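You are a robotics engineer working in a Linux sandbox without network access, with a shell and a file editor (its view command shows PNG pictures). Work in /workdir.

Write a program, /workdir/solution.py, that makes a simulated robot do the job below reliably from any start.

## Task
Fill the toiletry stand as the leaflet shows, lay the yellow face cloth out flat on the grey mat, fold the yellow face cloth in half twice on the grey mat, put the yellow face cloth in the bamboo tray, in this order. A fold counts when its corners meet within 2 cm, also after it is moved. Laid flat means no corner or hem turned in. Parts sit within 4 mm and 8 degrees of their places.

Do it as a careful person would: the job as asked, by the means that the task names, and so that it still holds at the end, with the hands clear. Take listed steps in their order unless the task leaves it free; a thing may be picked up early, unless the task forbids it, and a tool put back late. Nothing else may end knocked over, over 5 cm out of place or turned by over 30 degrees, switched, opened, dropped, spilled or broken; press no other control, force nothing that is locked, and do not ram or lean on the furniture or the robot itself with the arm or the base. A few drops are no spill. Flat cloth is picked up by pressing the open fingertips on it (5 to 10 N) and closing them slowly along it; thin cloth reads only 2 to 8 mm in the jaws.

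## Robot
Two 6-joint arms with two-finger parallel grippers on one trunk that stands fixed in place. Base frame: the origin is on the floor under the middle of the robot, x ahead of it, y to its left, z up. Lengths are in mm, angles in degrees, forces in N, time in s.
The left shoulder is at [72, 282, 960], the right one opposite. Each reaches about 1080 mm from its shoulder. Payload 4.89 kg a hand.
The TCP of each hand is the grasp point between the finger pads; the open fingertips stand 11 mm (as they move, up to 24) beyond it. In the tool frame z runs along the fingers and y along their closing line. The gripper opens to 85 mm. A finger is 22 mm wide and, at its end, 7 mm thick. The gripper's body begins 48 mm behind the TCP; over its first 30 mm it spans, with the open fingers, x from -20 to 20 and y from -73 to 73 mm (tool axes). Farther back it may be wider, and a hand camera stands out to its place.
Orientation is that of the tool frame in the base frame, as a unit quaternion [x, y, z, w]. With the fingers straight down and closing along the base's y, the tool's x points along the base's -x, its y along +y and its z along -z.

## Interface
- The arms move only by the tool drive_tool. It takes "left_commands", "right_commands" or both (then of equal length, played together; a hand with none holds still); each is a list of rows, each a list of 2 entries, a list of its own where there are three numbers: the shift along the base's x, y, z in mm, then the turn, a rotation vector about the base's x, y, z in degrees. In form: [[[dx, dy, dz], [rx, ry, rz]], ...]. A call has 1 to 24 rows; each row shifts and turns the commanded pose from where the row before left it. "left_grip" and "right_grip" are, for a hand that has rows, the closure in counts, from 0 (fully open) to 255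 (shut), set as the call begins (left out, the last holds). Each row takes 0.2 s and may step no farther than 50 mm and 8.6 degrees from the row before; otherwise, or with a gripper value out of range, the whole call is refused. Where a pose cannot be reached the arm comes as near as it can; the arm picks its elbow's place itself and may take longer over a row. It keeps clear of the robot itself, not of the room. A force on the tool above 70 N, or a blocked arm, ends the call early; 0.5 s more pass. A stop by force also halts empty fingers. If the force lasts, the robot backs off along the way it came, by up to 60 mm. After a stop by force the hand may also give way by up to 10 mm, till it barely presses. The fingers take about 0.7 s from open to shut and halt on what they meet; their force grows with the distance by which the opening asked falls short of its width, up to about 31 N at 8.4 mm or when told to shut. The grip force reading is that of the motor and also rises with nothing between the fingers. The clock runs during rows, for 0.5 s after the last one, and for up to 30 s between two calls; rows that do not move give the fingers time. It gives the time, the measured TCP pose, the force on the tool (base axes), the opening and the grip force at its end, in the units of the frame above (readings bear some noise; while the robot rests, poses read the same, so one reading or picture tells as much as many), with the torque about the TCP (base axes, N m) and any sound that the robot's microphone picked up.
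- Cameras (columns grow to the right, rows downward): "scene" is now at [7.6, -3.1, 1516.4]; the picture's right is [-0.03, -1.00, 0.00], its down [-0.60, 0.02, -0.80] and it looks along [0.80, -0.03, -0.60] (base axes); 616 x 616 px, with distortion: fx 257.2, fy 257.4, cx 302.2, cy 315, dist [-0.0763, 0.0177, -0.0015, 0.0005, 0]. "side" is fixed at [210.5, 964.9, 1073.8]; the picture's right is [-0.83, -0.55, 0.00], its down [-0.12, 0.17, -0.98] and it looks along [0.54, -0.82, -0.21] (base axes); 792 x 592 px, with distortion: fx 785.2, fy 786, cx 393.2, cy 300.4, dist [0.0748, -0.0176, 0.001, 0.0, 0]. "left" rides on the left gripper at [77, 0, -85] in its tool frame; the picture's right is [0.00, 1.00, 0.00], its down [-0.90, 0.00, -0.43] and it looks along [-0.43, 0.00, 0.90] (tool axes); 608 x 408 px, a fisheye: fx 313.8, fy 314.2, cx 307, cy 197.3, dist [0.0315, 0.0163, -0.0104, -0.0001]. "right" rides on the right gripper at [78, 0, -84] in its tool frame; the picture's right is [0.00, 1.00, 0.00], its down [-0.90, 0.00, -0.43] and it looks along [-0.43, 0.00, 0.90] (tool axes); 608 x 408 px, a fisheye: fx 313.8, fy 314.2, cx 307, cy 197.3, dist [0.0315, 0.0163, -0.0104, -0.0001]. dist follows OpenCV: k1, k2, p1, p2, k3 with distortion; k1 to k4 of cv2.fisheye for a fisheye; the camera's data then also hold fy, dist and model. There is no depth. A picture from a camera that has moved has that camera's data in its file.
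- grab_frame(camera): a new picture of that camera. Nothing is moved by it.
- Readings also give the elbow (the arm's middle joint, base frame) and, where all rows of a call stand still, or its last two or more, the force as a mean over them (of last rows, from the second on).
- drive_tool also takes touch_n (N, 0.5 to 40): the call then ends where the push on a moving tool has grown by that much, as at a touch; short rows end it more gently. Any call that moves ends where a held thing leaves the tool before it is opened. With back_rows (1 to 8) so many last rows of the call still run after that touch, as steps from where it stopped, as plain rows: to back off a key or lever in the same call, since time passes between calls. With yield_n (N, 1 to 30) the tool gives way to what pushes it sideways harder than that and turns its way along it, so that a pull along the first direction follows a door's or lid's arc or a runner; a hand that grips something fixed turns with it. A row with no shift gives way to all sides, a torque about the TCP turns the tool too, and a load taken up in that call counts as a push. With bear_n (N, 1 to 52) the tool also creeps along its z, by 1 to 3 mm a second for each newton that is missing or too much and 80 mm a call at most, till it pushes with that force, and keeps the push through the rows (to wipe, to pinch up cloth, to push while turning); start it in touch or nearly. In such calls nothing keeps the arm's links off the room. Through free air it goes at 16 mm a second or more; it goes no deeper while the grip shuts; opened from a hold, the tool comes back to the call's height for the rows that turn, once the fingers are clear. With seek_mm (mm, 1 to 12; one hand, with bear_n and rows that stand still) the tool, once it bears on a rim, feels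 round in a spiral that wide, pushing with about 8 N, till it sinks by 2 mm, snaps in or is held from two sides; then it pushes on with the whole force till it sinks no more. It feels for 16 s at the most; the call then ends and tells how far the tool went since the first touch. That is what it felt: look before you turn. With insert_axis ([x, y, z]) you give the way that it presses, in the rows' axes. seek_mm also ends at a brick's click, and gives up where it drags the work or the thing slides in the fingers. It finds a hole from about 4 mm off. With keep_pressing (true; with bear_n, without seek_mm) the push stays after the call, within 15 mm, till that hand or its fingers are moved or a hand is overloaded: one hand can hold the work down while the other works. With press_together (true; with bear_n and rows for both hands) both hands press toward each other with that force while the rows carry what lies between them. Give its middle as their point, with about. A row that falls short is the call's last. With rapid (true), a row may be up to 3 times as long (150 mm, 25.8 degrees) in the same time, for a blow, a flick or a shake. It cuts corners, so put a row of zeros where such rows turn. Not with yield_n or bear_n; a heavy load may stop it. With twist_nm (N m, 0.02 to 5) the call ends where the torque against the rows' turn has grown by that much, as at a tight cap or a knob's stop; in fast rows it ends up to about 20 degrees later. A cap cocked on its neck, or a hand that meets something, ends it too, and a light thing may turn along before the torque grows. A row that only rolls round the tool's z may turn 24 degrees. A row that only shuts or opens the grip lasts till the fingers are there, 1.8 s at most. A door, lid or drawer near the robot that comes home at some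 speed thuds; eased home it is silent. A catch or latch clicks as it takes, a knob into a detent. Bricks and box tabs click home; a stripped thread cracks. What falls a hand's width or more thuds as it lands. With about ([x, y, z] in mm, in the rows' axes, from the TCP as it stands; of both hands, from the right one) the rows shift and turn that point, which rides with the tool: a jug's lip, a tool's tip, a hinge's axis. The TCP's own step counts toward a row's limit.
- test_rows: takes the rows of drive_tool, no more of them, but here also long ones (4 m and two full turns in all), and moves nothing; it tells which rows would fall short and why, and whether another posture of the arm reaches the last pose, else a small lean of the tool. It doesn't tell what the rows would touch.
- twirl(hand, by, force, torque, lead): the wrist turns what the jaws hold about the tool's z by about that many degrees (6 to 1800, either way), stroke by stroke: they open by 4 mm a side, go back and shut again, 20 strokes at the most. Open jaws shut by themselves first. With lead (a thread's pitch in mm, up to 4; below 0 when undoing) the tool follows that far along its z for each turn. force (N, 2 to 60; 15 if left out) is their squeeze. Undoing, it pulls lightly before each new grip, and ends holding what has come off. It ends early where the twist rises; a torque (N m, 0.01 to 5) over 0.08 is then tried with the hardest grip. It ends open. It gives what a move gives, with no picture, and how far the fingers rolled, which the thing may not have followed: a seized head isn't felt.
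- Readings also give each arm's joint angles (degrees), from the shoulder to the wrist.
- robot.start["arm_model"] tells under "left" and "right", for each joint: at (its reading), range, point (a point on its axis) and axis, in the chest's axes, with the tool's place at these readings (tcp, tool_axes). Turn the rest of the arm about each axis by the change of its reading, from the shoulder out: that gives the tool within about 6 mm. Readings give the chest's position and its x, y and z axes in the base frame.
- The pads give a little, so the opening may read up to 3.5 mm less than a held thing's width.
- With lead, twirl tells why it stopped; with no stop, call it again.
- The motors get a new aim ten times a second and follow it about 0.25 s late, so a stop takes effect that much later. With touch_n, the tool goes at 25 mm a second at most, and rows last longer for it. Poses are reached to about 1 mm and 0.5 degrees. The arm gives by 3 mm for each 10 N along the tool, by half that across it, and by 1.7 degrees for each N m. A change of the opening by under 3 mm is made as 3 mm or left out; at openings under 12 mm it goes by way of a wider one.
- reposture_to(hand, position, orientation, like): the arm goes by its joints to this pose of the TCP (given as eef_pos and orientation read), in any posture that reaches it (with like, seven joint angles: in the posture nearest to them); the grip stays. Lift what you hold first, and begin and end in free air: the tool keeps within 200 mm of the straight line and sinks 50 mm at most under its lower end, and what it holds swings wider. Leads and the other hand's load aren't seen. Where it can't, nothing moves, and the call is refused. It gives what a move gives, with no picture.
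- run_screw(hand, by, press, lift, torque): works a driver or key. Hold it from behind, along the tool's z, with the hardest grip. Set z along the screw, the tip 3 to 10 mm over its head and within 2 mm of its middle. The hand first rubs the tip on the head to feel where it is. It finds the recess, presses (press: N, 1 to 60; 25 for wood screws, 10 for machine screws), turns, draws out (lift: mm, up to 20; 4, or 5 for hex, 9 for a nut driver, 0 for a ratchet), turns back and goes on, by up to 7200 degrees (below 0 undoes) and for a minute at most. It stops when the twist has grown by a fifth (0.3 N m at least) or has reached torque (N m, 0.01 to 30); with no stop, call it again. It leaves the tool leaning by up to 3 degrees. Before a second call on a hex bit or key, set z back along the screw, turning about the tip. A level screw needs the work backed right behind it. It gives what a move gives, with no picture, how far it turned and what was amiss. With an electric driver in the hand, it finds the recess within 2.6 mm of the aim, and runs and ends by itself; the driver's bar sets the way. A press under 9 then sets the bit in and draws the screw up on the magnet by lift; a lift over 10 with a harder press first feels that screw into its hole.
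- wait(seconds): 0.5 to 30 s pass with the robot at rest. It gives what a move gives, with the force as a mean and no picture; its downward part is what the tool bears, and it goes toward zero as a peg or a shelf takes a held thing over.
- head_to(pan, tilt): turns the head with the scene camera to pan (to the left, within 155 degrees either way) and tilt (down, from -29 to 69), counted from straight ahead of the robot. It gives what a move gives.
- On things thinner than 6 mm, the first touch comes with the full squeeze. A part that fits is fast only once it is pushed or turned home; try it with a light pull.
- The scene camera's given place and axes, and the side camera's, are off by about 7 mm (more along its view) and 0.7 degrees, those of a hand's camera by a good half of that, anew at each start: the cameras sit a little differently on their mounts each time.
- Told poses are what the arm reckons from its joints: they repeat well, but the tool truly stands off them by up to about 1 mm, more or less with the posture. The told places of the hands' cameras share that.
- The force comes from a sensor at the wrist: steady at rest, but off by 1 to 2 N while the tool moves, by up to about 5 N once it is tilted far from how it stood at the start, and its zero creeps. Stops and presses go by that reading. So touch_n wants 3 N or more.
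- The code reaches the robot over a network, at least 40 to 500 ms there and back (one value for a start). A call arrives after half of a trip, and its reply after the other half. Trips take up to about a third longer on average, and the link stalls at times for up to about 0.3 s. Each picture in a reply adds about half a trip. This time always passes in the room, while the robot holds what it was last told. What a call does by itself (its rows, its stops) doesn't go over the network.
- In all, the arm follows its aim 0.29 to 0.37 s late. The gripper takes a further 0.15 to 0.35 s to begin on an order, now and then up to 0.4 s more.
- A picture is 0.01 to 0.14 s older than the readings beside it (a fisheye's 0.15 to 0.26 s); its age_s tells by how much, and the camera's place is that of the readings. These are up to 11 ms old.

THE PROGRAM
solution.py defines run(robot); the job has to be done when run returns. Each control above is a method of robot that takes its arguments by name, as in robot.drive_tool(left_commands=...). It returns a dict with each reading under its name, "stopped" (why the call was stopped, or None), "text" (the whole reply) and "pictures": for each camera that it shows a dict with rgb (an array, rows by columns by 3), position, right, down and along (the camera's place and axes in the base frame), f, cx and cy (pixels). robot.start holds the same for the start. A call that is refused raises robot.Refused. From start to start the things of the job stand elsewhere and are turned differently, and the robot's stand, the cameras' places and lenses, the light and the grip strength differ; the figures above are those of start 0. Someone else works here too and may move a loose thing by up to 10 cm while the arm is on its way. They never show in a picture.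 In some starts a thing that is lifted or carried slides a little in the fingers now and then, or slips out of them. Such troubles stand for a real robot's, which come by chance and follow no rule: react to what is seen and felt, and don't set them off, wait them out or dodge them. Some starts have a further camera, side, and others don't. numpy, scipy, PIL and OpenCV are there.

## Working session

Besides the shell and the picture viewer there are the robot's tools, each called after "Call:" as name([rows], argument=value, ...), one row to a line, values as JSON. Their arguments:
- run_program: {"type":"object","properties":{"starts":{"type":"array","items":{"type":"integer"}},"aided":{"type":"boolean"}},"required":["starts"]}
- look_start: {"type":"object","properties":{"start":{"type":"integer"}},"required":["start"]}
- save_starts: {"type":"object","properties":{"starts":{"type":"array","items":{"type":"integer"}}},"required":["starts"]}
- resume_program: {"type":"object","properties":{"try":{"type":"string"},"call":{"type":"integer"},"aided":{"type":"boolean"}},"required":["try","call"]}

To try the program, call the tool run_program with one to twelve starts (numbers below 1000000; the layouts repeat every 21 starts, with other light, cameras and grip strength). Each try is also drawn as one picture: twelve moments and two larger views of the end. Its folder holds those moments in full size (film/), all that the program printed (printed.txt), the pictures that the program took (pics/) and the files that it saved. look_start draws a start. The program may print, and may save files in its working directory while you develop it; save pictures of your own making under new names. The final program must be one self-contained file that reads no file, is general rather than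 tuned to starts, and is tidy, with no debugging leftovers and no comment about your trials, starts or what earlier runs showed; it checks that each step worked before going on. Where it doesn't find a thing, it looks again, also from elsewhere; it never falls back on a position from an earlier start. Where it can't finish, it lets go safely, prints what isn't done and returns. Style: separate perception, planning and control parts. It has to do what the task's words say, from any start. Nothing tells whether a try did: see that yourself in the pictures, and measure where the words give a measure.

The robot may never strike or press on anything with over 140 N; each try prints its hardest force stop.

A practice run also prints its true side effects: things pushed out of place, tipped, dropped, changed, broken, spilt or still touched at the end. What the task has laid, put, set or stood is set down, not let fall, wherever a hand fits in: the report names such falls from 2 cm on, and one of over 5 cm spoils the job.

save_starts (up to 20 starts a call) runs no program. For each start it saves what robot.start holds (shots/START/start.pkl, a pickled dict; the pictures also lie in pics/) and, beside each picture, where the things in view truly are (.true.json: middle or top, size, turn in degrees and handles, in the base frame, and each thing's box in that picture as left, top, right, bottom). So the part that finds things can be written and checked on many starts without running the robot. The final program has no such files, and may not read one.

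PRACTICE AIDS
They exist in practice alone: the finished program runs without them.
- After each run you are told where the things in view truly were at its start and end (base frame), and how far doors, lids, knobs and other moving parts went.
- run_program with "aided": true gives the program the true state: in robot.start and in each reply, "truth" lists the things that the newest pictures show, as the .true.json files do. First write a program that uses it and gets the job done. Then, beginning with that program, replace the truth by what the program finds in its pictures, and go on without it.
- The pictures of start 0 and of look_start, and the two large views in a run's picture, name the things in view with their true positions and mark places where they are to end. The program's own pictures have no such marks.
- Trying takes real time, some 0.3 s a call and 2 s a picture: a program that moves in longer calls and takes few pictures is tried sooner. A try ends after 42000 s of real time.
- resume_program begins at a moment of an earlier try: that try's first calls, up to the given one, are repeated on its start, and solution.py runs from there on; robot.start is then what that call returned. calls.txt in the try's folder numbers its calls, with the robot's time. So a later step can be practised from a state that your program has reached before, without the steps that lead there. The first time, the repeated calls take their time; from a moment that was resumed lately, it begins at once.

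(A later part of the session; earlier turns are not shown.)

```bash
sed -n 1021,1500p /workdir/solution.py
```

```text
def judge_unmoved(view, cloth):
    """Whether the cloth under the hand still has its outline where it was."""
    outward = -left_of(unit(np.roll(cloth.outline, -8, 0) - np.roll(cloth.outline, 8, 0)))
    inside, outside = (at_height(cloth.outline + way * 12 * outward, cloth.z) for way in (-1, 1))
    near = norm(cloth.outline - view.hand_pose.pos[:2], axis=1) < 90
    visible = near & cloth.seen & (view.sample(view.clear, inside) > 0.9) & (view.sample(view.clear, outside) > 0.9)
    wrong = view.sample(view.unbleached, inside) < view.sample(view.unbleached, outside) + 0.15
    return bool((wrong & visible).sum() < 20 + 0.5 * visible.sum())


# ======================================================================================================
# Planning
# ======================================================================================================

def hand_spheres(pose, opening):
    """Spheres that cover the fingers, the gripper and its camera: their middles and their radii."""
    half = opening / 2
    paired = [(0, half + 3, tip_length(opening) - 10, 11), (0, half + 8, -10, 14), (0, half + 14, -35, 20),
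              (0, 53, -63, 22), (0, 25, -68, 22)]
    spheres = np.array(paired + [(x, -y, z, radius) for x, y, z, radius in paired]
                       + [(0, 0, -105, 42), (0, 0, -150, 45), (83, 0, -98, 28), (-50, 0, -120, 28)])
    return pose.to_base(spheres[:, :3]), spheres[:, 3]


def clearance(pose, opening, bodies, boxes=()):
    """The narrowest gap between the hand and bodies, or boxes that are given by their tops."""
    middles, radii = hand_spheres(pose, opening)
    distances = [body.distance_to(middles) for body in bodies]
    distances += [np.hypot(np.maximum(box.outside_by(middles), 0), np.maximum(middles[:, 2] - box.z, 0))
                  for box in boxes]
    return min([np.inf] + [float((distance - radii).min()) for distance in distances])


def yaws_closing_along(direction, liked):
    """The yaws at which the fingers close along a direction, the nearest to the liked one first."""
    return sorted(wrap(bearing(direction) - 90, 180) + np.array([-180, 0, 180]), key=lambda yaw: abs(yaw - liked))


def walls_of(tray):
    return [Rect(tray.to_base(normal * (tray.size - TRAY_WALL) / 2), tray.yaw,
                 np.where(normal, TRAY_WALL, tray.size), tray.z) for normal in SQUARE_NORMALS]


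# ------------------------------------------------------------------------------------------------------
# Taking and placing the parts
# ------------------------------------------------------------------------------------------------------

AMPLE_CLEARANCE = 14.0
CARRY_MARGIN = 24.0


@dataclass(frozen=True)
class Transfer:
    """How a part gets to its place: the hand's pose and opening as it takes it, and its yaw as it lets go."""
    grasp: Pose
    opening: float
    place_yaw: float


def grasp_pose(body, yaw, lean):
    """The pose that takes an upright part, leaning about the closing line only."""
    part = body.part
    pose = Pose(body.foot + UP * (part.tip_height + 11 * np.sin(np.radians(abs(lean)))), yaw, lean * heading(yaw))
    along, tips = pose.axes[:, 2], tip_length(2 * part.radius)
    return pose.moved(at_height(along * min(tips, part.height / 5), 0) - along * tips)


def release_opening(part):
    return 2 * part.radius + 14


def placing_pose(pose, body, foot, yaw):
    """The pose in which a hand that holds the body has its foot at a place, after turning it about the vertical."""
    turn = heading(yaw - pose.yaw)
    turned = Pose(pose.pos, yaw, pose.lean[0] * turn + pose.lean[1] * left_of(turn))
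    return turned.moved(foot - body.carried(pose, turned).foot)


def plan_transfer(hand, body, goal, others, stand, liked_turn):
    """The way to take a part and to set it in its place that best keeps the hand clear of all else; None if the
    part stands too far off. Where there is room, the hand takes it turned by the liked angle from the arm's direction."""
    def best(place, lean, openings, boxes, liked=0):
        """(merit, pose, opening) of the best grasp of a part at a place."""
        options = []
        for turn, opening in product(range(-105, 106, 15), openings):
            pose = grasp_pose(place, bearing(outward_from(hand, place.foot)) + turn, lean)
            if wrist_span(hand, pose.up(100)) < LONGEST_SPAN - 5:
                gap = min(clearance(pose, opening, others, boxes), AMPLE_CLEARANCE)
                options.append((gap - 0.06 * abs(turn - liked) - 0.25 * (openings[0] - opening), pose, opening))
        return max(options, key=lambda option: option[0], default=None)

    openings = [min(FULL_OPENING, 2 * body.part.radius + spare) for spare in (26, 14)]
    transfers = []
    for lean in range(0, 33, 4):
        take = best(body, lean, openings, [stand], liked_turn)
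        place = best(goal, lean, [release_opening(body.part)], [])
        if take and place:
            transfers.append((take[0] + place[0] - 0.2 * lean, Transfer(take[1], take[2], place[1].yaw)))
    return max(transfers, key=lambda option: option[0])[1] if transfers else None


def middle_grasps(hand, body, toward_top, opening, table_z):
    """Poses within reach that take a part across its middle, and how awkward they are."""
    tips = tip_length(2 * body.part.radius)
    for yaw, lean, roll in product(yaws_closing_along(left_of(toward_top), 0), range(-30, 61, 5), (0, -12, 12, -22, 22)):
        pose = Pose(body.middle, yaw, -lean * toward_top).turned(Rotation.from_rotvec(roll * body.axis, degrees=True))
        pose = pose.moved((10 - tips) * pose.axes[:, 2])
        lowest = pose.to_base(list(product((-11, 11), (-opening / 2 - 5, opening / 2 + 5), [tips])))[:, 2].min()
        pose = pose.up(max(0, table_z + 1 - lowest))
        if yaw_is_possible(hand, pose.pos, pose.yaw) and wrist_span(hand, pose.up(60)) < LONGEST_SPAN:
            yield pose, 0.4 * abs(roll) + 0.1 * abs(lean)


def plan_fetching(hand, body, spot, others, stand):
    """How to take a fallen or distant part and to set it down at a free spot: upright if the hand can turn it
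    so far, else on its side with its foot away from the robot. Gives the grasp, the opening and the last pose."""
    opening, options = min(FULL_OPENING, 2 * body.part.radius + 22), []
    table = Rect(spot[:2], 0.0, np.array([2000.0, 2000.0]), stand.z - STAND_HEIGHT - 4)
    toward_top = unit(body.axis[:2]) if UPRIGHT < body.tilt < UPSIDE_DOWN else -outward_from(hand, body.foot)
    hinge, outward = at_height(-left_of(toward_top), 0), outward_from(hand, spot)
    for grasp, awkwardness in middle_grasps(hand, body, toward_top, opening, stand.z - STAND_HEIGHT):
        merit = min(clearance(grasp, opening, others, [stand, table]), 4) * 3 - awkwardness
        for tilt, turn in product((0, 90), range(-180, 180, 30)):
            pose = grasp.turned(Rotation.from_rotvec(turn * UP, degrees=True)
                                * Rotation.from_rotvec((body.tilt - tilt) * hinge, degrees=True))
            held = body.carried(grasp, pose)
            pose = pose.moved(spot - at_height(held.middle, held.solids[0][:, 2].min()))
            if (norm(pose.lean) < 62 and yaw_is_possible(hand, spot, pose.yaw)
                    and wrist_span(hand, pose.up(150)) < LONGEST_SPAN
                    and clearance(pose, opening, others, [stand, table]) > 2):
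                worth = -40 - 10 * held.axis[:2] @ outward if tilt else (pose.lean @ outward - 2 * norm(pose.lean)) / 10
                options.append((merit + worth - abs(turn) / 60, grasp, pose))
    if not options:
        raise Trouble(f"the {body.part.name} is where the hand cannot take it")
    _, grasp, pose = max(options, key=lambda option: option[0])
    return grasp, opening, pose


def carry_height(pose, body, halts, others, stand):
    """How high the foot of a held part has to be for it and the hand to pass all else. A halt is a place and a yaw."""
    radius = body.part.radius
    poses = [placing_pose(pose, body, at_height(place, stand.z + CARRY_MARGIN), yaw) for place, yaw in halts]
    poses = [a.toward(b, share) for a, b in zip(poses, poses[1:]) for share in np.linspace(0, 1, 25)]
    feet = np.array([body.carried(pose, step).foot[:2] for step in poses])
    tops = [other.top for other in others
            if norm(feet - other.middle[:2], axis=1).min() < radius + other.part.radius + 18
            or min(clearance(step, 2 * radius, [other]) for step in poses) < 8]
    return max([stand.z] + tops) + CARRY_MARGIN


def plan_part_way(pose, body, goal, yaw, others, stand):
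    """Where a carried part's foot halts: lifted, just over the stand's side, and over the goal.
    It comes in square to the stand, so that it need not go over the parts in there. A part that slides down
    on the way is seen at the second halt, before it can push the stand far."""
    side = np.copysign(STAND_SIZE[1] / 2 + body.part.radius - 8, stand.to_local(body.foot)[1])
    places = np.array([body.foot[:2], goal.foot[:2] + side * stand.axes[1], goal.foot[:2]])
    return at_height(places, carry_height(pose, body, zip(places, (pose.yaw, yaw, yaw)), others, stand))


def tap_offsets():
    """Where to try a part on its hole, the likeliest first."""
    rings = [radius * heading(np.arange(count) * 360 / count + turn)
             for radius, count, turn in ((1.7, 4, 0), (2.6, 4, 45), (3.6, 8, 0))]
    return np.concatenate([[[0, 0]], *rings])


# ------------------------------------------------------------------------------------------------------
# Spreading, folding and carrying the cloth
# ------------------------------------------------------------------------------------------------------

SHUT_TIPS = 23.0
FROM_SIDE, FROM_HEM = 16.0, 20.0    # where a corner is pinched
OVERHANG = 36.0                     # how far the folded cloth's corner is pushed over the table's edge


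@dataclass(frozen=True)
class Pinch:
    """Poses just over the cloth for one hand or both and how wide the fingers begin; then the openings by
    which they gather the cloth, and how the hands advance with each of these."""
    poses: dict
    opening: float = 42.0
    gathering: tuple = (16.0,)
    advance: tuple = (0.0, 0.0, 0.0)


@dataclass(frozen=True)
class Surroundings:
    """The mat, the table's edge, and what the hands have to keep clear of."""
    mat: Rect
    edge: Edge
    bodies: list
    boxes: list

    def allows(self, hand, pose, opening):
        fingertips = pose.to_base([[0, side * opening / 2, SHUT_TIPS] for side in (1, -1)])
        return (self.edge.overhang(fingertips).max() < -10 and yaw_is_possible(hand, pose.pos, pose.yaw)
                and wrist_span(hand, pose) <= LONGEST_SPAN + 1
                and all(clearance(pose, share * opening, self.bodies, self.boxes) > 0 for share in (1, 0.5, 0)))


def tips_of(pose):
    return pose.to_base([0, 0, SHUT_TIPS])


def tips_at(hand, xy, z, yaw, lean=(0.0, 0.0)):
    """A pose within reach that has the shut fingertips at a point."""
    tips = at_height(xy, z)
    pose = Pose(tips, yaw, lean)
    pose = within_reach(hand, pose.moved(tips - tips_of(pose)))
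    return pose.moved(tips - tips_of(pose))


def level_pinch(hand, xy, z, yaw):
    """Like tips_at, but it leans sideways first to gain reach, which leaves both fingertips at one height."""
    sideways = heading(yaw) * np.sign(heading(yaw) @ outward_from(hand, xy))
    poses = [tips_at(hand, xy, z, yaw, lean * sideways) for lean in range(0, 19, 2)]
    return min(poses, key=lambda pose: slant_of(pose) + norm(pose.lean) / 10)


def slant_of(pose):
    """By how many degrees the closing line is off the level."""
    return float(np.degrees(np.arcsin(abs(pose.axes[2, 1]))))


def plan_tip_pinch(hand, tip, around, liked_yaw):
    """A pinch at a tip: across one of its hems if it looks like a true corner, else along its middle; or None."""
    grips = [(tip.pos + FROM_HEM * tip.inward, tip.inward)]
    if tip.flaw < 1.1:
        grips = [(tip.apex + FROM_SIDE * along + FROM_HEM * across, across)
                 for along, across in (tip.edges, tip.edges[::-1])]
    poses = [level_pinch(hand, place, around.mat.z + 11, yaw)
             for place, across in grips for yaw in yaws_closing_along(across, liked_yaw)]
    poses = [pose for pose in poses if around.allows(hand, pose, Pinch.opening)]
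    if not poses:
        return None
    return Pinch({hand: min(poses, key=lambda pose: abs(pose.yaw - liked_yaw) + 15 * slant_of(pose))})


def plan_first_tip(cloth, around, shunned):
    """The tip by which the right hand is to lift the cloth, and its pinch; or None."""
    def cost(tip):
        return tip.flaw + norm(tip.pos - around.mat.centre) / 150 + 2 * sum(norm(tip.pos - at) < 55 for at in shunned)

    for tip in sorted(cloth.tips, key=cost):
        pinch = plan_tip_pinch("right", tip, around, 0)
        if pinch:
            return tip, pinch
    return None


def plan_middle_pinch(cloth, around):
    """A pinch of either hand well inside the cloth, to fetch it from where its tips cannot be had; or None."""
    places = sorted((cloth.centre + cloth.outline[::40]) / 2, key=lambda place: norm(place - around.mat.centre))
    for place, yaw in product([cloth.centre] + places, (0, 45, -45, 90)):
        hand = "left" if place[1] > 0 else "right"
        pose = level_pinch(hand, place, around.mat.z + 11, yaw)
        if cloth.depth_at(place) > Pinch.opening / 2 and around.allows(hand, pose, Pinch.opening):
            return Pinch({hand: pose})
    return None


def plan_unfurling(pose, tip, mat, tray):
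    """The right hand's way to let the cloth hang from one tip, and its way to lay it across the mat,
    which ends short of the tray."""
    start, way, top = tips_of(pose)[:2], heading(-105), mat.centre + [-10, 120]
    yaw = pose.yaw + wrap(bearing(way) - bearing(-tip.inward))
    if not yaw_is_possible("right", top, yaw):
        yaw = wrap(yaw, 180)
    hanging = [tips_at("right", start + share * (top - start), mat.z + height, pose.yaw + share * (yaw - pose.yaw))
               for share, height in ((0.05, 240), (0.3, 400), (1, 384))]
    end = 350 - np.clip(20 - tray.outside_by(top + 350 * way), 0, 60)
    laying = [tips_at("right", top + run * way, mat.z + height, yaw) for run, height in ((90, 254), (230, 114), (end, 54))]
    return hanging, laying


def plan_second_tip(cloth, held, around):
    """A pinch of the left hand at the side of a cloth that the right hand holds at one end, or None."""
    if not cloth.tips:
        return None
    tail = max(cloth.tips, key=lambda tip: norm(tip.pos - held))
    sides = [tip for tip in cloth.tips if tip is not tail and 0.7 < norm(tip.pos - held) / CLOTH_SIDE < 1.23]
    for tip in sorted(sides, key=lambda tip: 15 * tip.flaw - abs(cross(unit(tail.pos - held), tip.pos - held))):
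        pinch = plan_tip_pinch("left", tip, around, 150 if tip.pos[0] > around.mat.centre[0] else 0)
        if pinch:
            return pinch
    return None


def plan_hem_pinch(left, right, inward, around):
    """A pinch across a hem by both hands, at the corners that end it; or None."""
    along, poses = unit(left - right), {}
    for hand, corner in (("left", left), ("right", right)):
        place = corner - SIDE[hand] * FROM_SIDE * along + FROM_HEM * inward
        options = [level_pinch(hand, place, around.mat.z + 9, yaw) for yaw in yaws_closing_along(inward, 90)]
        poses[hand] = next((pose for pose in options if around.allows(hand, pose, Pinch.opening)), None)
    return Pinch(poses) if all(poses.values()) else None


def plan_corner_pair(cloth, around, shunned):
    """A pinch at the two tips that most likely are neighbouring corners, or None."""
    options = []
    for pair in combinations(cloth.tips, 2):
        left, right = sorted(pair, key=lambda tip: -tip.pos[1])
        span, skew = norm(left.apex - right.apex), abs(bearing(left.apex - right.apex) - 90)
        inward = left_of(unit(left.apex - right.apex))
        inward *= np.sign(inward @ (left.inward + right.inward))
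        cost = (left.flaw + right.flaw + abs(span - CLOTH_SIDE) / 25 + cloth.bow(left, right) / 15 + 0.5 * inward[0]
                + 1.2 * sum(norm(tip.pos - at) < 55 for tip in pair for at in shunned))
        pinch = cost < 6 and skew < 55 and plan_hem_pinch(left.apex, right.apex, inward, around)
        if pinch:
            options.append((cost + skew / 60 + sum(map(slant_of, pinch.poses.values())) / 15, pinch))
    return min(options, key=lambda option: option[0])[1] if options else None


def plan_close_look(corner, inward, z):
    """A hand's pose that has its camera straight over a corner of the cloth."""
    pose = Pose(at_height(corner, z + 155), bearing(inward), -10 * inward)
    return pose.moved(pose.pos - pose.to_base(CAMERA_PLACE))


def plan_stretching(poses, mat, away):
    """The ways of both hands, as far apart as they are, to let the cloth hang and to lay it on the mat:
    away from the robot, or toward it."""
    left, right = (tips_of(poses[hand])[:2] for hand in HANDS)
    span, turn, start = norm(left - right), wrap(90 - bearing(left - right)), mat.to_local((left + right) / 2)

    def way(stations):
        return {hand: [tips_at(hand, mat.to_base([x, y]) + SIDE[hand] * span / 2 * heading(90 - turn * (1 - share)),
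                               mat.z + height, np.clip(poses[hand].yaw + share * turn, -135, 135))
                       for x, y, height, share in stations] for hand in HANDS}

    if away:
        hanging = [(*start, 90, 0), (*(start + [-120, 0]) / 2, 220, 0.5), (-150, 0, 310, 1), (-202, 0, 294, 1)]
        laying = [(-202, 0, 244, 1), (-132, 0, 224, 1), (48, 0, 64, 1), (98, 0, 21, 1), (113, 0, 16, 1)]
    else:
        hanging = [(*start, 94, 0), (*(start + [-60, 0]) / 2, 214, 0.5), (-80, -30, 344, 1), (105, -45, 344, 1)]
        laying = [(95, -45, 294, 1), (5, -40, 204, 1), (-100, -15, 74, 1), (-130, 0, 28, 1)]
    return way(hanging), way(laying)


def fold_way(hand, pose, goal, z, arc):
    """A hand's way from where it pinched to a goal. The arc gives the share of the way, the fingertips' height
    over z and how far the fingers point back toward the crease."""
    start = tips_of(pose)[:2]
    return [tips_at(hand, start + share * (goal - start), z + height, pose.yaw, lean * unit(start - goal))
            for share, height, lean in arc]


def plan_first_fold(cloth, around):
    """The pinch of the far corners, and both hands' ways that lay them on the near ones; or None.
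    They go a little to the right, since the second fold takes the inner layer farther than the outer one."""
    far_left, near_left, near_right, far_right = cloth.corner_points
    inward = unit(near_left + near_right - far_left - far_right)
    pinch = plan_hem_pinch(far_left, far_right, inward, around)
    if pinch is None:
        return None
    leftward = unit(near_left - near_right)
    goals = {"left": near_left - 57.5 * inward - (FROM_SIDE + 4.5) * leftward,
             "right": near_right - 53.5 * inward + (FROM_SIDE - 10.5) * leftward}
    arc = ((0.05, 29, 0), (0.2, 69, 0), (0.5, 99, 10), (0.8, 76, 25), (0.95, 44, 30), (1, 26, 30))
    return pinch, {hand: fold_way(hand, pinch.poses[hand], goals[hand], around.mat.z, arc) for hand in HANDS}


def plan_second_fold(cloth, around):
    """The left hand's pinch of both layers at the left end, and its way that lays it on the right end; or None.
    The hand advances as it closes, so that the inner finger stays put and does not drag the upper layer."""
    far_left, near_left, near_right, far_right = cloth.corners
    start, end = 0.65 * near_left + 0.35 * far_left, 0.65 * near_right + 0.35 * far_right
    way = unit(end - start)
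    pose = tips_at("left", start + 19 * way, around.mat.z + 11, yaws_closing_along(way, 0)[0], 9 * way)
    if not around.allows("left", pose, 50):
        return None
    arc = ((0.16, 30, -6), (0.2, 70, 0), (0.5, 105, 10), (0.8, 80, 24), (0.95, 45, 30), (1, 21, 30))
    return (Pinch({"left": pose}, 50, (38.7, 27.3, 16), at_height(7.3 * way, 0)),
            {"left": fold_way("left", pose, end - 36 * way + left_of(way), around.mat.z, arc)})


def plan_push(quarter, around):
    """The right hand's way, with the open fingertips behind the first crease, that pushes and turns the folded
    cloth till its loose corner points over the table's edge. The corners begin with that one.
    The fingers lean over the crease, so that it cannot roll up along them."""
    edge, mat, middle = around.edge, around.mat, quarter.mean(0)
    crease = (quarter[1] + quarter[2]) / 2
    turn = wrap(bearing(edge.inward) - bearing(middle - quarter[0]))
    ahead = bearing(-left_of(quarter[2] - quarter[1]))
    run = min(0.0, edge.overhang(middle) + norm(middle - quarter[0]) - OVERHANG)
    way = heading(np.clip(wrap(ahead + turn * 0.65 - bearing(edge.inward)), -50, 50) + bearing(edge.inward))
    shift = run * way / (way @ edge.inward)
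    poses = []
    for share, gap in ((0, 25), (0, 6), (0.25, 6), (0.5, 6), (0.75, 6), (1, 6)):
        yaw = ahead + share * turn
        pose = tips_at("right", middle + share * shift + (norm(crease - middle) + gap) * heading(yaw), mat.z + 7, yaw,
                       22 * heading(yaw))
        poses.append(pose.moved((SHUT_TIPS - tip_length(FULL_OPENING)) * pose.axes[:, 2]))
    return poses


def plan_edge_grip(quarter, around):
    """The right hand's pose with one finger under the loose corner and one over it; None unless it overhangs enough."""
    corner, inward = quarter[0], unit(quarter[2] - quarter[0])
    overhang = around.edge.overhang(corner)
    if overhang < OVERHANG - 5:
        return None
    place = corner + min(40, overhang + 2) * inward + 5 * left_of(inward)
    return tips_at("right", place, around.mat.z + 6, yaws_closing_along(inward, -90)[0], 60 * inward)


def plan_carry(grip, tray, mat):
    """The right hand's way to lift the folded cloth by a corner, and its way to lay it along the tray's diagonal."""
    start, inward, length = tips_of(grip)[:2], unit(grip.lean), 170.0
    lifting = [tips_at("right", start + run * inward, mat.z + height, grip.yaw, grip.lean)
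               for run, height in ((3, 39), (25, 90), (76, 158), (94, length + 55))]
    turn = wrap(tray.yaw + 25 - bearing(inward), 90) + 20
    inward, floor = heading(bearing(inward) + turn), tray.z - TRAY_HEIGHT + TRAY_FLOOR
    middle = tray.centre + 7 * left_of(inward)
    laying = [tips_at("right", middle + run * inward, floor + height, grip.yaw + turn, lean * inward)
              for run, height, lean in ((65, length + 55, 60), (65, 156, 60), (35, 128, 60), (-7, 82, 60),
                                        (-43, 41, 50), (-55, 24, 40))]
    return {"right": lifting}, {"right": laying}


# ======================================================================================================
# Control
# ======================================================================================================

STILL = [[0, 0, 0], [0, 0, 0]]
LONGEST_CALL, LONGEST_TURN = 24, 7.0


def grip_counts(opening):
    return int(np.clip(round(255 * (1 - opening / FULL_OPENING)), 0, 255))


def rows_along(hand, start, goal, count):
    """The drive rows that take a hand to the goal in so many steps, and the pose where they end."""
    poses = [start] + [within_reach(hand, start.toward(goal, i / count)) for i in range(1, count + 1)]
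    return [[(b.pos - a.pos).tolist(), (b.rotation * a.rotation.inv()).as_rotvec(degrees=True).tolist()]
            for a, b in zip(poses, poses[1:])], poses[-1]


class Arms:
    """Moves both arms and takes pictures with their cameras."""

    def __init__(self, robot):
        self.robot, self.state = robot, robot.start
        self.mount = {hand: np.zeros_like(MOUNT_SPREAD) for hand in HANDS}
        self.white, self.mat = {hand: np.ones(3) for hand in HANDS}, None

    def pose(self, hand):
        pos = self.state[hand + "_eef_pos"]
        return Pose.from_reading(pos, self.state[hand + "_orientation"], bearing(outward_from(hand, pos)))

    def opening(self, hand):
        return self.state[hand + "_grip_width"]

    def is_gripping(self, hand):
        return self.state[hand + "_gripper_force"] > 5 and self.opening(hand) > 1.5

    def force(self, hand):
        return np.array(self.state[hand + "_ft_force"])

    def look(self, hand):
        picture = self.robot.grab_frame(camera=hand)["pictures"][hand]
        return View(picture, self.pose(hand), self.opening(hand), self.mount[hand], self.white[hand], self.mat)

    def _drive(self, rows, openings, options):
        """Send the rows, in several calls if they are many. Gives why they were stopped, or None."""
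        grips = {hand + "_grip": grip_counts(opening) for hand, opening in (openings or {}).items()}
        for first in range(0, len(next(iter(rows.values()))), LONGEST_CALL):
            commands = {hand + "_commands": rows[hand][first:first + LONGEST_CALL] for hand in rows}
            self.state = self.robot.drive_tool(**commands, **grips, **options)
            grips = {}
            if self.state["stopped"]:
                break
        return self.state["stopped"]

    def move(self, ways, openings=None, step=45.0, settle=0, **options):
        """Take hands through their lists of poses, in time with each other.
        Gives why they did not get to the end, or None."""
```

```bash
sed -n 1501,1830p /workdir/solution.py
```

```text
        rows, last = {hand: [] for hand in ways}, {hand: self.pose(hand) for hand in ways}
        for goals in zip(*ways.values()):
            count = max(int(norm(goal.pos - last[hand].pos) / step) + 1 for hand, goal in zip(ways, goals))
            while True:
                legs = {hand: rows_along(hand, last[hand], goal, count) for hand, goal in zip(ways, goals)}
                turn = max(norm(row[1]) for leg, _ in legs.values() for row in leg)
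                if turn <= LONGEST_TURN:
                    break
                count = int(count * turn / LONGEST_TURN) + 1
            for hand, (leg, end) in legs.items():
                rows[hand] += leg
                last[hand] = end
        stopped = self._drive({hand: rows[hand] + [STILL] * settle for hand in ways}, openings, options)
        if not stopped and any(norm(self.pose(hand).pos - last[hand].pos) > 12 for hand in ways):
            return "fell short"
        return stopped

    def go(self, hand, *poses, opening=None, **options):
        return self.move({hand: poses}, None if opening is None else {hand: opening}, **options)

    def set_opening(self, hands, opening, rows=1, **options):
        return self._drive({hand: [STILL] * rows for hand in hands}, {hand: opening for hand in hands}, options)

    def bear(self, hands, force, rows=3, **options):
        return self._drive({hand: [STILL] * rows for hand in hands}, None, dict(options, bear_n=force))

    def travel(self, goals, height, opening=None):
        """Take hands to poses: straight up to a height, across, and straight down; then let them come to rest."""
        ways = {}
        for hand, goal in goals.items():
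            start = self.pose(hand)
            level = height if norm(goal.pos[:2] - start.pos[:2]) > 15 or abs(goal.yaw - start.yaw) > 10 else 0
            ways[hand] = [pose.up(max(0, level - pose.pos[2])) for pose in (start, goal)] + [goal]
        return self.move(ways, None if opening is None else dict.fromkeys(goals, opening), settle=2)


# ======================================================================================================
# The job
# ======================================================================================================

def parking_pose(hand):
    return Pose([500, 480 * SIDE[hand], USUAL_TABLE_HEIGHT + 360])


class Workplace:
    """The arms with their cameras calibrated, the mat from which all searches start, and the table's edge."""

    def __init__(self, arms):
        self.arms = arms
        self.mat = self._locate_mat()
        views = {hand: self._look_round_mat(hand) for hand in HANDS}
        self.mat, arms.mount = calibrate(views, self.mat)
        arms.white, arms.mat = {hand: table_colour(views[hand], self.mat) for hand in HANDS}, self.mat
        self.table_z = self.mat.z - MAT_THICKNESS
        for hand in HANDS:
            for view in views[hand]:
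                view.white = arms.white[hand]
        self.edge = find_table_edge(views["left"] + views["right"], self.mat)

    def above_mat(self, x, y, height, yaw=0.0, lean=(0.0, 0.0)):
        return Pose(at_height(self.mat.centre + [x, y], self.mat.z + height), yaw, lean)

    def level_at(self, point):
        """The height of the mat or the table under a point."""
        return self.mat.z if self.mat.outside_by(point) < 0 else self.table_z

    def region(self, x, y, size):
        """A piece of the table, counted from the mat's middle."""
        return Rect(self.mat.centre + [x, y], 0.0, np.array(size, float), self.table_z)

    def _locate_mat(self):
        height = USUAL_TABLE_HEIGHT + 390
        self.arms.travel({"right": parking_pose("right")}, height - 30)
        for x, y in ((660, 60), (660, 220), (660, -100), (560, 60), (760, 60)):
            self.arms.travel({"left": Pose([x, y, height], 0, (6, 0))}, height - 30, FULL_OPENING)
            mat = find_mat(self.arms.look("left"))
            if mat:
                return mat
        raise Trouble("the grey mat is not to be seen")

    def _look_round_mat(self, hand):
        side, views = SIDE[hand], []
        for x, y, height, yaw, lean in ((-110, 10, 375, 0, 6), (-100, 0, 190, 0, 0), (-20, -50, 250, 90, 0),
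                                        (-60, 60, 220, -45, 25), (0, 100, 330, -90, 0), (30, 50, 220, -150, 0)):
            pose = self.above_mat(x, side * y, height, side * yaw, lean * heading(side * yaw))
            self.arms.go(hand, pose, opening=FULL_OPENING, settle=2)
            views.append(self.arms.look(hand))
        self.arms.go(hand, self.above_mat(-180, 350 * side, 350), parking_pose(hand))
        return views


class StandJob:
    """Puts the parts in the stand in the leaflet's order."""

    HAND = "left"
    TURNS = (0, 0, 60, -60, 0, 30, -30, 90, -90, 0)   # of the hand in each attempt, to see the part from other sides
    LOOKOUTS = ((-110, 330, 360), (0, 400, 360), (-120, 440, 250), (70, 440, 250), (70, 240, 250), (-120, 240, 250),
                (-110, 10, 375), (-30, 600, 300))

    def __init__(self, place):
        self.place, self.arms = place, place.arms
        self.area = place.region(90, 320, (630, 1000))
        self.safe_height = place.table_z + 170
        self.stand, self.filled, self.loose = None, [], {}
        self.held, self.turn = None, 0

    def run(self):
        self.search(LEAFLET_ORDER)
        for part in LEAFLET_ORDER:
            if not any(self.transfer(part, turn) for turn in self.TURNS):
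                raise Trouble(f"the {part.name} does not get into the stand")
            self.filled.append(part)
            del self.loose[part]
        self.arms.travel({self.HAND: parking_pose(self.HAND)}, self.safe_height)

    def others(self, part):
        return ([body for other, body in self.loose.items() if other is not part]
                + [seated(other, self.stand) for other in self.filled])

    def view_from(self, pose, opening=FULL_OPENING):
        self.arms.travel({self.HAND: pose}, self.safe_height, opening)
        return self.arms.look(self.HAND)

    def search(self, parts):
        """Look over the table, from as many places as it takes to find the stand and these parts."""
        stand, matches = None, {}
        for count, lookout in enumerate(self.LOOKOUTS, 1):
            view = self.view_from(self.place.above_mat(*lookout))
            stand = stand or find_stand(view, self.area, self.filled)
            for part in parts:
                body, quality = find_part(view, part, self.area, stand)
                if body and quality > matches.get(part, 0):
                    self.loose[part], matches[part] = body, quality
            if stand and len(matches) == len(parts) and count >= 2:
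                self.stand = stand
                return
        raise Trouble("not to be seen: " + ", ".join(["the stand"] * (not stand)
                                                     + [f"the {p.name}" for p in parts if p not in matches]))

    def plan(self, body):
        goal = seated(body.part, self.stand)
        return plan_transfer(self.HAND, body, goal, self.others(body.part), self.stand, self.turn)

    def inspect(self, part):
        """Look at a part and its neighbours from above it. Gives the part, or None if it is not there."""
        if part not in self.loose:
            self.search([part])
        place = self.loose[part].middle
        transfer = self.plan(standing(part, place, self.place.table_z))
        short_of_it = Pose(at_height(place[:2] - 90 * outward_from(self.HAND, place), self.safe_height))
        view = self.view_from(transfer.grasp.up(115) if transfer else short_of_it)
        for other, body in list(self.loose.items()):
            if norm(body.middle - place) < 200:
                near = Rect(body.middle[:2], 0.0, np.array([270.0, 270.0]), self.place.level_at(body.middle))
                seen, quality = find_part(view, other, near, self.stand)
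                if seen and (other is part or quality > SURE_MATCH):
                    self.loose[other] = seen
                elif other is part:
                    del self.loose[part]
                    return None
        return self.loose[part]

    def fetch(self, body):
        """Take a fallen or distant part, and set it down on the mat, upright if the hand can turn it so far."""
        spot = self.place.above_mat(-50, 40, 0).pos
        grasp, opening, goal = plan_fetching(self.HAND, body, spot, self.others(body.part), self.stand)
        self.arms.travel({self.HAND: grasp.up(60)}, self.safe_height, opening)
        self.arms.go(self.HAND, grasp, step=5, touch_n=6, settle=1)
        self.arms.set_opening([self.HAND], 0)
        if self.holds(body.part) and not self.arms.travel({self.HAND: goal.up(35)}, self.safe_height + 20):
            self.arms.go(self.HAND, goal.up(-15), step=3, touch_n=4)
            self.loose[body.part] = body.carried(grasp, goal)
        self.let_go(body.part)

    def transfer(self, part, turn):
        """One attempt to get a part into its place. Says whether it is there."""
        self.turn = turn
        body = self.inspect(part)
        if body is None:
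            return False
        transfer = self.plan(body) if body.tilt <= UPRIGHT else None
        if transfer is None:
            self.fetch(body)
            return False
        if norm(body.foot - seated(part, self.stand).foot) < 3:
            return True
        inserted = self.take(body, transfer) and self.carry(transfer) and self.insert(transfer.place_yaw)
        if self.held and not inserted:
            self.put_back(body, transfer.grasp.yaw)
        self.let_go(part)
        if inserted and self.is_seated(part):
            return True
        del self.loose[part]
        return False

    def holds(self, part):
        narrowest = min(radius for _, radius in part.profile + part.cap)
        return 2 * narrowest - 6 < self.arms.opening(self.HAND) < 2 * part.radius + 4

    def take(self, body, transfer):
        """Grasp the part. Says whether it is between the fingers."""
        view = self.view_from(transfer.grasp.up(60), transfer.opening)
        seen = find_again(view, body, self.others(body.part))
        if seen is None or norm(seen.foot - body.foot) > 8:
            return False
        grasp = transfer.grasp.moved(seen.foot - body.foot)
        if self.arms.go(self.HAND, grasp.up(55), grasp, step=5, touch_n=8, settle=1):
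            return False
        self.arms.set_opening([self.HAND], 0)
        self.held = seen if self.holds(body.part) else None
        return self.held is not None

    def move_held(self, foot, yaw, **options):
        """Take the held part's foot to a place. Says whether the part is still held."""
        if self.held:
            before = self.arms.pose(self.HAND)
            self.arms.go(self.HAND, placing_pose(before, self.held, foot, yaw), **options)
            self.held = self.held.carried(before, self.arms.pose(self.HAND)) if self.holds(self.held.part) else None
        return self.held is not None

    def move_and_watch(self, foot, yaw, **options):
        """move_held through free air, then look how the part sits.
        Gives the view, or None if the part is lost, held up on the way or has slid down in the fingers."""
        if not self.move_held(foot, yaw, step=22, settle=2, **options):
            return None
        view = self.arms.look(self.HAND)
        seen = find_in_hand(view, self.held)
        self.held = seen or self.held
        return view if seen and norm(seen.foot[:2] - foot[:2]) < 12 and seen.foot[2] > foot[2] - 12 else None

    def carry(self, transfer):
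        """Bring the held part just over its place, and find the stand anew from there. Says whether that worked."""
        part, yaw = self.held.part, transfer.place_yaw
        goal = seated(part, self.stand)
        lifted, brink, over = plan_part_way(self.arms.pose(self.HAND), self.held, goal, yaw, self.others(part), self.stand)
        if not (self.move_and_watch(lifted, transfer.grasp.yaw) and self.move_and_watch(brink, yaw, touch_n=4)):
            return False
        for foot in (over, goal.foot + UP * (part.sinks + 20)):
            view = self.move_and_watch(foot, yaw, touch_n=4)
            if view is None:
                return False
            stand, fit = fit_stand(view, self.stand, self.filled, [self.held], goal.foot[:2])
            if fit < GOOD_FIT:
                return False
        self.stand = stand
        return True

    def insert(self, yaw):
        """Lower the part into its hole; where it lands on the rim, try a little to the side. Says whether it sank in."""
        part = self.held.part
        seat = seated(part, self.stand).foot
        for offset in tap_offsets():
            goal = seat + at_height(offset, 0)
            for _ in range(2):
                self.move_held(goal + UP * (part.sinks + 6), yaw, settle=1)
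            if not self.move_held(goal - 8 * UP, yaw, step=2.5, touch_n=4):
                return False
            if self.held.foot[2] > seat[2] + 3:
                before = self.arms.pose(self.HAND)
                self.arms.bear([self.HAND], 10, rows=8, yield_n=2)
                self.held = self.held.carried(before, self.arms.pose(self.HAND))
            if self.held.foot[2] < seat[2] + part.sinks / 2:
                self.move_held(at_height(self.held.foot, seat[2] - 8), yaw, step=2.5, touch_n=4)
                return True
            if not self.move_and_watch(at_height(self.held.foot, seat[2] + part.sinks + 20), yaw):
                return False
        return False

    def put_back(self, origin, yaw):
        """Set the held part down where it stood, allowing for its hanging lower than is thought."""
        pose = self.arms.pose(self.HAND)
        halts = (self.held.foot, pose.yaw), (origin.foot, yaw)
        height = carry_height(pose, self.held, halts, self.others(origin.part), self.stand) + origin.part.height / 2
        self.move_held(at_height(self.held.foot, height), pose.yaw, step=22)
        self.move_held(at_height(origin.foot, height), yaw, step=22, settle=1)
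        self.move_held(origin.foot - 10 * UP, yaw, step=5, touch_n=4)

    def let_go(self, part):
        """Open the fingers a little and rise clear."""
        self.arms.set_opening([self.HAND], max(release_opening(part), self.arms.opening(self.HAND)))
        self.held, pose = None, self.arms.pose(self.HAND)
        self.arms.go(self.HAND, pose.up(40), pose.at(at_height(pose.pos, max(self.safe_height, pose.pos[2] + 40))),
                     step=25, settle=2)

    def is_seated(self, part):
        view = self.arms.look(self.HAND)
        self.stand, _ = fit_stand(view, self.stand, self.filled + [part], (), seated(part, self.stand).foot[:2])
        in_front = [body for body in self.others(part) if body.part.hole < part.hole]
        return find_seated(view, part, self.stand, in_front) is not None


class ClothJob:
    """Spreads the cloth on the mat, folds it twice and lays it in the tray."""

    MOST_STEPS = 120
    WIDEST_GAP = 20.0                # between a fold's corners
    SHORTFALL = (10.0, 16.5)         # the most by which the first fold's upper layer may end short: ahead, sideways
    MARGIN = 3.0                     # kept to these limits for the camera's error; it shrinks as the steps run out
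    PRESS = 7.0
    EMPTY, FOUR_LAYERS = 1.5, 7.0    # the least that the jaws read with one layer and with four

    def __init__(self, place, bodies, stand):
        self.place, self.arms, self.mat = place, place.arms, place.mat
        self.bodies, self.stand, self.tray = bodies, stand, None
        self.safe_height = place.table_z + 170
        self.spent = 0.0                          # the share of the steps that is used up
        self.shunned, self.stretchings = [], 0    # places not to pinch again at once; stretchings in a row

    @property
    def around(self):
        return Surroundings(self.mat, self.place.edge, self.bodies, [self.stand] + walls_of(self.tray))

    @property
    def margin(self):
        return np.interp(self.spent, [0.15, 0.6], [self.MARGIN, 0])

    def run(self):
        """Look at the cloth and do the step that is due, till it lies folded in the tray."""
        self.locate_tray()
        folds = 0
        for step in range(self.MOST_STEPS):
            self.spent = step / self.MOST_STEPS
            cloth = self.locate_cloth(layers=2 ** folds)
            if folds == 2 and self.is_folded_twice(cloth, -self.mat.axes.sum(0)):
                if self.take_to_tray(cloth):
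                    return
                folds = 0
            elif folds and self.is_folded_once(cloth):
                folds = 1 + self.fold(cloth, plan_second_fold(cloth, self.around), 30)
            elif judge_flat(cloth, self.mat):
```

```bash
sed -n 1831,2112p /workdir/solution.py
```

```text
                self.shunned, self.stretchings = [], 0
                folds = int(self.fold(cloth, plan_first_fold(cloth, self.around), 25))
            else:
                folds = 0
                self.spread(cloth)
        raise Trouble("the cloth does not stay flat or folded")

    # Looking

    def aside(self, hand):
        return self.place.above_mat(-200, 430 * SIDE[hand], 300)

    def stand_aside(self, hands):
        for hand in hands:
            if norm(self.arms.pose(hand).pos - self.aside(hand).pos) > 20:
                self.arms.travel({hand: self.aside(hand)}, self.safe_height)

    def view_from(self, hand, pose):
        """A picture from a pose, with the other hand out of the way."""
        self.arms.travel({hand: pose, OTHER[hand]: self.aside(OTHER[hand])}, self.safe_height, FULL_OPENING)
        return self.arms.look(hand)

    def locate_tray(self):
        for lookout in ((-60, -330, 360), (-120, -300, 300), (-40, -420, 360), (0, -240, 360), (-120, -450, 300)):
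            view = self.view_from("right", self.place.above_mat(*lookout))
            self.tray = find_tray(view, self.place.region(0, -350, (700, 700)))
            if self.tray:
                return
        raise Trouble("the tray is not to be seen")

    def over_mat(self):
        return self.place.above_mat(-110, 10, 375, 0, (6, 0))

    def locate_cloth(self, layers):
        """The cloth: on the mat, or else wherever it lies."""
        z = self.mat.z + CLOTH_THICKNESS * (layers - 0.4)
        cloth = find_cloth(self.view_from("left", self.over_mat()), z)
        if cloth and cloth.is_whole and self.mat.outside_by(cloth.centre) < 0:
            return cloth
        for lookout in ((40, -330, 330), (-170, -330, 360), (40, -100, 360), (-40, -520, 360), (-170, 100, 360)):
            cloth = cloth or find_cloth(self.view_from("right", self.place.above_mat(*lookout)), z)
        if cloth is None:
            raise Trouble("the cloth is not to be seen")
        for _ in range(3):
            hand = "left" if cloth.centre[1] > 0 else "right"
            cloth = find_cloth(self.view_from(hand, Pose(at_height(cloth.centre - [70, 0], z + 330))), z) or cloth
            if cloth.is_whole:
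                break
        return cloth

    def ends_at(self, hand, cloth, direction):
        """Where the layers end at the corner that lies farthest in a direction, seen from close above."""
        corner, after, _, before = cloth.corners_from(direction)
        inward = unit(unit(after - corner) + unit(before - corner))
        return find_layer_ends(self.view_from(hand, plan_close_look(corner, inward, cloth.z)), corner, inward, cloth.z)

    def is_folded_once(self, cloth):
        """An upper layer that falls short is refused early, since the second fold would hide its corners.
        The near side's length tells of a lower corner that the upper layer overshoots and hides."""
        def meets(hand):
            outward = self.mat.axes * [[-1], [SIDE[hand]]]
            ends = self.ends_at(hand, cloth, outward.sum(0))
            return (judge_meeting(ends, self.WIDEST_GAP)
                    and ((ends - ends[0]) @ outward.T + self.margin < self.SHORTFALL).all())

        return judge_folded(cloth, 2, 1) and cloth.sides[1] < CLOTH_SIDE + 14 and all(map(meets, HANDS))

    def is_folded_twice(self, cloth, toward_loose_corner):
        return (judge_folded(cloth, 2, 2)
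                and judge_meeting(self.ends_at("right", cloth, toward_loose_corner), self.WIDEST_GAP - self.margin))

    def lies_in_tray(self, toward_loose_corner):
        self.locate_tray()
        view = self.view_from("right", Pose(at_height(self.tray.centre - [50, 0], self.tray.z + 185)))
        cloth = find_cloth(view, self.tray.z - 5)
        return (cloth is not None and self.tray.outside_by(cloth.outline).max() < 0
                and self.is_folded_twice(cloth, toward_loose_corner))

    # Handling

    def holding(self, hands):
        return [hand for hand in hands if self.EMPTY < self.arms.opening(hand) < 30]

    def pinch(self, pinch, cloth):
        """Press the open fingertips on the cloth and close them along it. Says whether all hold cloth."""
        hands = list(pinch.poses)
        self.stand_aside([hand for hand in HANDS if hand not in hands + self.holding(HANDS)])
        above = {hand: pose.up(45) for hand, pose in pinch.poses.items()}
        if self.arms.travel(above, self.safe_height, pinch.opening) or not judge_unmoved(self.arms.look(hands[0]), cloth):
            return False
        down = {hand: [pose] for hand, pose in pinch.poses.items()}
        if self.arms.move(down, step=5, touch_n=self.PRESS) == "fell short":
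            return False
        for _ in range(4):
            self.arms.bear(hands, self.PRESS)
            if all(self.arms.force(hand)[2] > 0.6 * self.PRESS for hand in hands):
                break
        for opening in pinch.gathering:
            self.arms.move({hand: [self.arms.pose(hand).moved(pinch.advance)] for hand in hands},
                           dict.fromkeys(hands, opening), settle=1, bear_n=self.PRESS)
        self.arms.set_opening(hands, 0)
        self.arms.move({hand: [self.arms.pose(hand).up(14)] for hand in hands}, step=7, settle=1)
        return self.holding(hands) == hands

    def lead(self, ways, step=22):
        """Move hands that hold the cloth. Says whether they got there and still hold it."""
        return not self.arms.move(ways, step=step, settle=1) and self.holding(ways) == list(ways)

    def release(self, hands, opening=40):
        """Open the fingers and draw them out of the cloth, backward along their length and up."""
        self.arms.set_opening(hands, opening)
        ways = {}
        for hand in hands:
            pose = self.arms.pose(hand)
            back = at_height(-pose.axes[:2, 2], 0)
            ways[hand] = [pose.moved(30 * back).up(25), pose.moved(60 * back).up(120)]
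        self.arms.move(ways, step=20)

    def give_up_hold(self):
        """Let go of the cloth; if it hangs from a hand or is held beside the mat, first lay it on the mat."""
        hands = self.holding(HANDS)
        places = [tips_of(self.arms.pose(hand)) for hand in hands]
        if any(place[2] > self.mat.z + 70 or self.mat.outside_by(place) > 0 for place in places):
            hand = hands[-1]
            self.release([OTHER[hand]])
            self.stand_aside([OTHER[hand]])
            pose = self.arms.pose(hand)
            way = [self.place.above_mat(x, SIDE[hand] * y, height, pose.yaw)
                   for x, y, height in ((50, -40, 400), (-100, 100, 55))]
            self.arms.go(hand, pose.at(at_height(pose.pos, self.mat.z + 400)), *way, step=25)
            self.release([hand])
        else:
            self.release(HANDS)

    # The steps

    def spread(self, cloth):
        """Lift the cloth and lay it on the mat flatter than it was: by two corners if they show, else by a tip."""
        pinch = plan_corner_pair(cloth, self.around, self.shunned) if self.stretchings < 3 else None
        tip, tip_pinch = plan_first_tip(cloth, self.around, self.shunned) or (None, None)
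        self.stretchings = self.stretchings + 1 if pinch else 0
        if pinch:
            done = self.pinch(pinch, cloth) and self.stretch(away=True)
        elif tip:
            pinch = tip_pinch
            done = self.pinch(pinch, cloth) and self.unfurl(tip)
        else:
            pinch = plan_middle_pinch(cloth, self.around)
            if pinch is None:
                raise Trouble("the cloth lies where the hands cannot pinch it")
            done = self.pinch(pinch, cloth) and self.lead({hand: [pose.up(100)] for hand, pose in pinch.poses.items()})
        if done:
            self.shunned = [tips_of(self.arms.pose(hand))[:2] for hand in self.holding(HANDS)]
        else:
            self.shunned = self.shunned[-4:] + [tips_of(pose)[:2] for pose in pinch.poses.values()]
        self.give_up_hold()

    def stretch(self, away):
        """Let the cloth hang between both hands and lay it on the mat."""
        def poses():
            return {hand: self.arms.pose(hand) for hand in HANDS}

        if not self.lead(plan_stretching(poses(), self.mat, away)[0], 30):
            return False
        slack = CLOTH_SIDE - 2 * FROM_SIDE + 6 - norm(tips_of(poses()["left"]) - tips_of(poses()["right"]))
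        if slack > 0:
            apart = {hand: [pose.moved([0, SIDE[hand] * slack / 2, 0])] for hand, pose in poses().items()}
            self.arms.move(apart, step=1.5, touch_n=3)
        return self.lead(plan_stretching(poses(), self.mat, away)[1], 25)

    def unfurl(self, tip):
        """Draw the cloth out across the mat by one tip; then take it by a second one too, and stretch it."""
        hanging, laying = plan_unfurling(self.arms.pose("right"), tip, self.mat, self.tray)
        if not (self.lead({"right": hanging}, 35) and self.lead({"right": laying}, 25)):
            return False
        self.arms.travel({"left": self.over_mat()}, self.safe_height, FULL_OPENING)
        cloth = find_cloth(self.arms.look("left"), self.mat.z + 3)
        pinch = cloth and plan_second_tip(cloth, self.arms.pose("right").pos[:2], self.around)
        return pinch is None or self.pinch(pinch, cloth) and self.stretch(away=False)

    def fold(self, cloth, plan, opening):
        """Carry a fold out and open the fingers so far. Says whether they took the cloth all the way."""
        if plan is None:
            self.spread(cloth)
            return False
        pinch, ways = plan
        if not (self.pinch(pinch, cloth) and self.lead(ways, 20)):
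            self.give_up_hold()
            return False
        self.release(list(ways), opening)
        return True

    def push(self, way):
        """Set the open fingertips down behind the folded cloth and push it over the mat."""
        self.stand_aside(["left"])
        self.arms.travel({"right": way[0].up(42)}, self.safe_height, FULL_OPENING)
        if not self.arms.go("right", way[0].up(1), step=4, touch_n=4):
            self.arms.go("right", *way, step=7, settle=1)
        pose = self.arms.pose("right")
        pose = pose.moved(at_height(12 * heading(pose.yaw), 3))
        self.arms.go("right", pose, pose.up(60), step=20)

    def grip_at_edge(self, grip):
        """Take the overhanging corner from above and below; the lower finger comes from beneath it, as it may droop.
        Says whether the jaws hold all four layers."""
        before, beneath = (grip.moved(at_height(run * unit(grip.lean), -10)) for run in (-70, 9))
        self.arms.travel({"right": before}, self.safe_height, FULL_OPENING)
        if not self.arms.go("right", beneath, step=5, touch_n=6, settle=1):
            self.arms.set_opening(["right"], 58)
            self.arms.go("right", grip, step=5, settle=1)
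            self.arms.set_opening(["right"], 0)
            if self.FOUR_LAYERS < self.arms.opening("right") < 30:
                return True
            self.arms.set_opening(["right"], FULL_OPENING)
        self.arms.go("right", before, step=10)
        return False

    def pick_folded(self, cloth):
        """Push the corner where all layers end over the table's edge, and take it there. Gives the grip, or None."""
        quarter = cloth.corners_from(-self.mat.axes.sum(0))
        for _ in range(5):
            way = plan_push(quarter, self.around)
            if plan_edge_grip(quarter, self.around) is None:
                self.push(way)
            self.locate_tray()
            view = self.view_from("right", Pose(way[-1].pos + at_height(-70 * heading(way[-1].yaw), 217)))
            cloth = find_cloth(view, self.mat.z + 10)
            if not (cloth and judge_folded(cloth, 2, 2)):
                return None
            quarter = cloth.corners_from(-heading(way[-1].yaw + 45))
            grip = plan_edge_grip(quarter, self.around)
            if grip and self.grip_at_edge(grip):
                return grip
        return None

    def take_to_tray(self, cloth):
        """Lay the folded cloth in the tray. Says whether it lies in there, still folded."""
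        grip = self.pick_folded(cloth)
        if grip is None:
            return False
        lifting, laying = plan_carry(grip, self.tray, self.mat)
        if not (self.lead(lifting, 20) and self.lead(laying, 16)):
            self.give_up_hold()
            return False
        self.arms.set_opening(["right"], 36)
        pose = self.arms.pose("right")
        back = pose.moved(-50 * pose.axes[:, 2])
        self.arms.go("right", back, back.up(80), step=12)
        if self.lies_in_tray(-pose.lean):
            return True
        if self.spent > 0.8:  # too late to begin anew
            raise Trouble("the cloth is laid in the tray, but is not seen to lie well folded there")
        return False


def withdraw(arms):
    """Set down whatever a hand still holds, then take both hands up and back, clear of everything."""
    for hand in HANDS:
        pose = arms.pose(hand)
        if arms.is_gripping(hand):
            arms.go(hand, pose.at(at_height(pose.pos, USUAL_TABLE_HEIGHT + 20)), step=5, touch_n=4)
            arms.set_opening([hand], min(FULL_OPENING, arms.opening(hand) + 25))
            arms.go(hand, arms.pose(hand).up(120), step=25)
    arms.travel({hand: parking_pose(hand) for hand in HANDS}, USUAL_TABLE_HEIGHT + 200, FULL_OPENING)


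def run(robot):
    arms = Arms(robot)
    to_do = ["fill the toiletry stand", "lay the cloth flat, fold it twice and put it in the tray"]
    try:
        place = Workplace(arms)
        stand_job = StandJob(place)
        stand_job.run()
        to_do.pop(0)
        ClothJob(place, stand_job.others(None), stand_job.stand).run()
        print("Done: the stand is filled, and the folded cloth lies in the tray.")
    except (Trouble, robot.Refused) as reason:
        print(f"Stopped: {reason}. Not done: {'; '.join(to_do)}.")
    try:
        withdraw(arms)
    except robot.Refused as reason:
        print(f"The hands are not withdrawn: {reason}")
```

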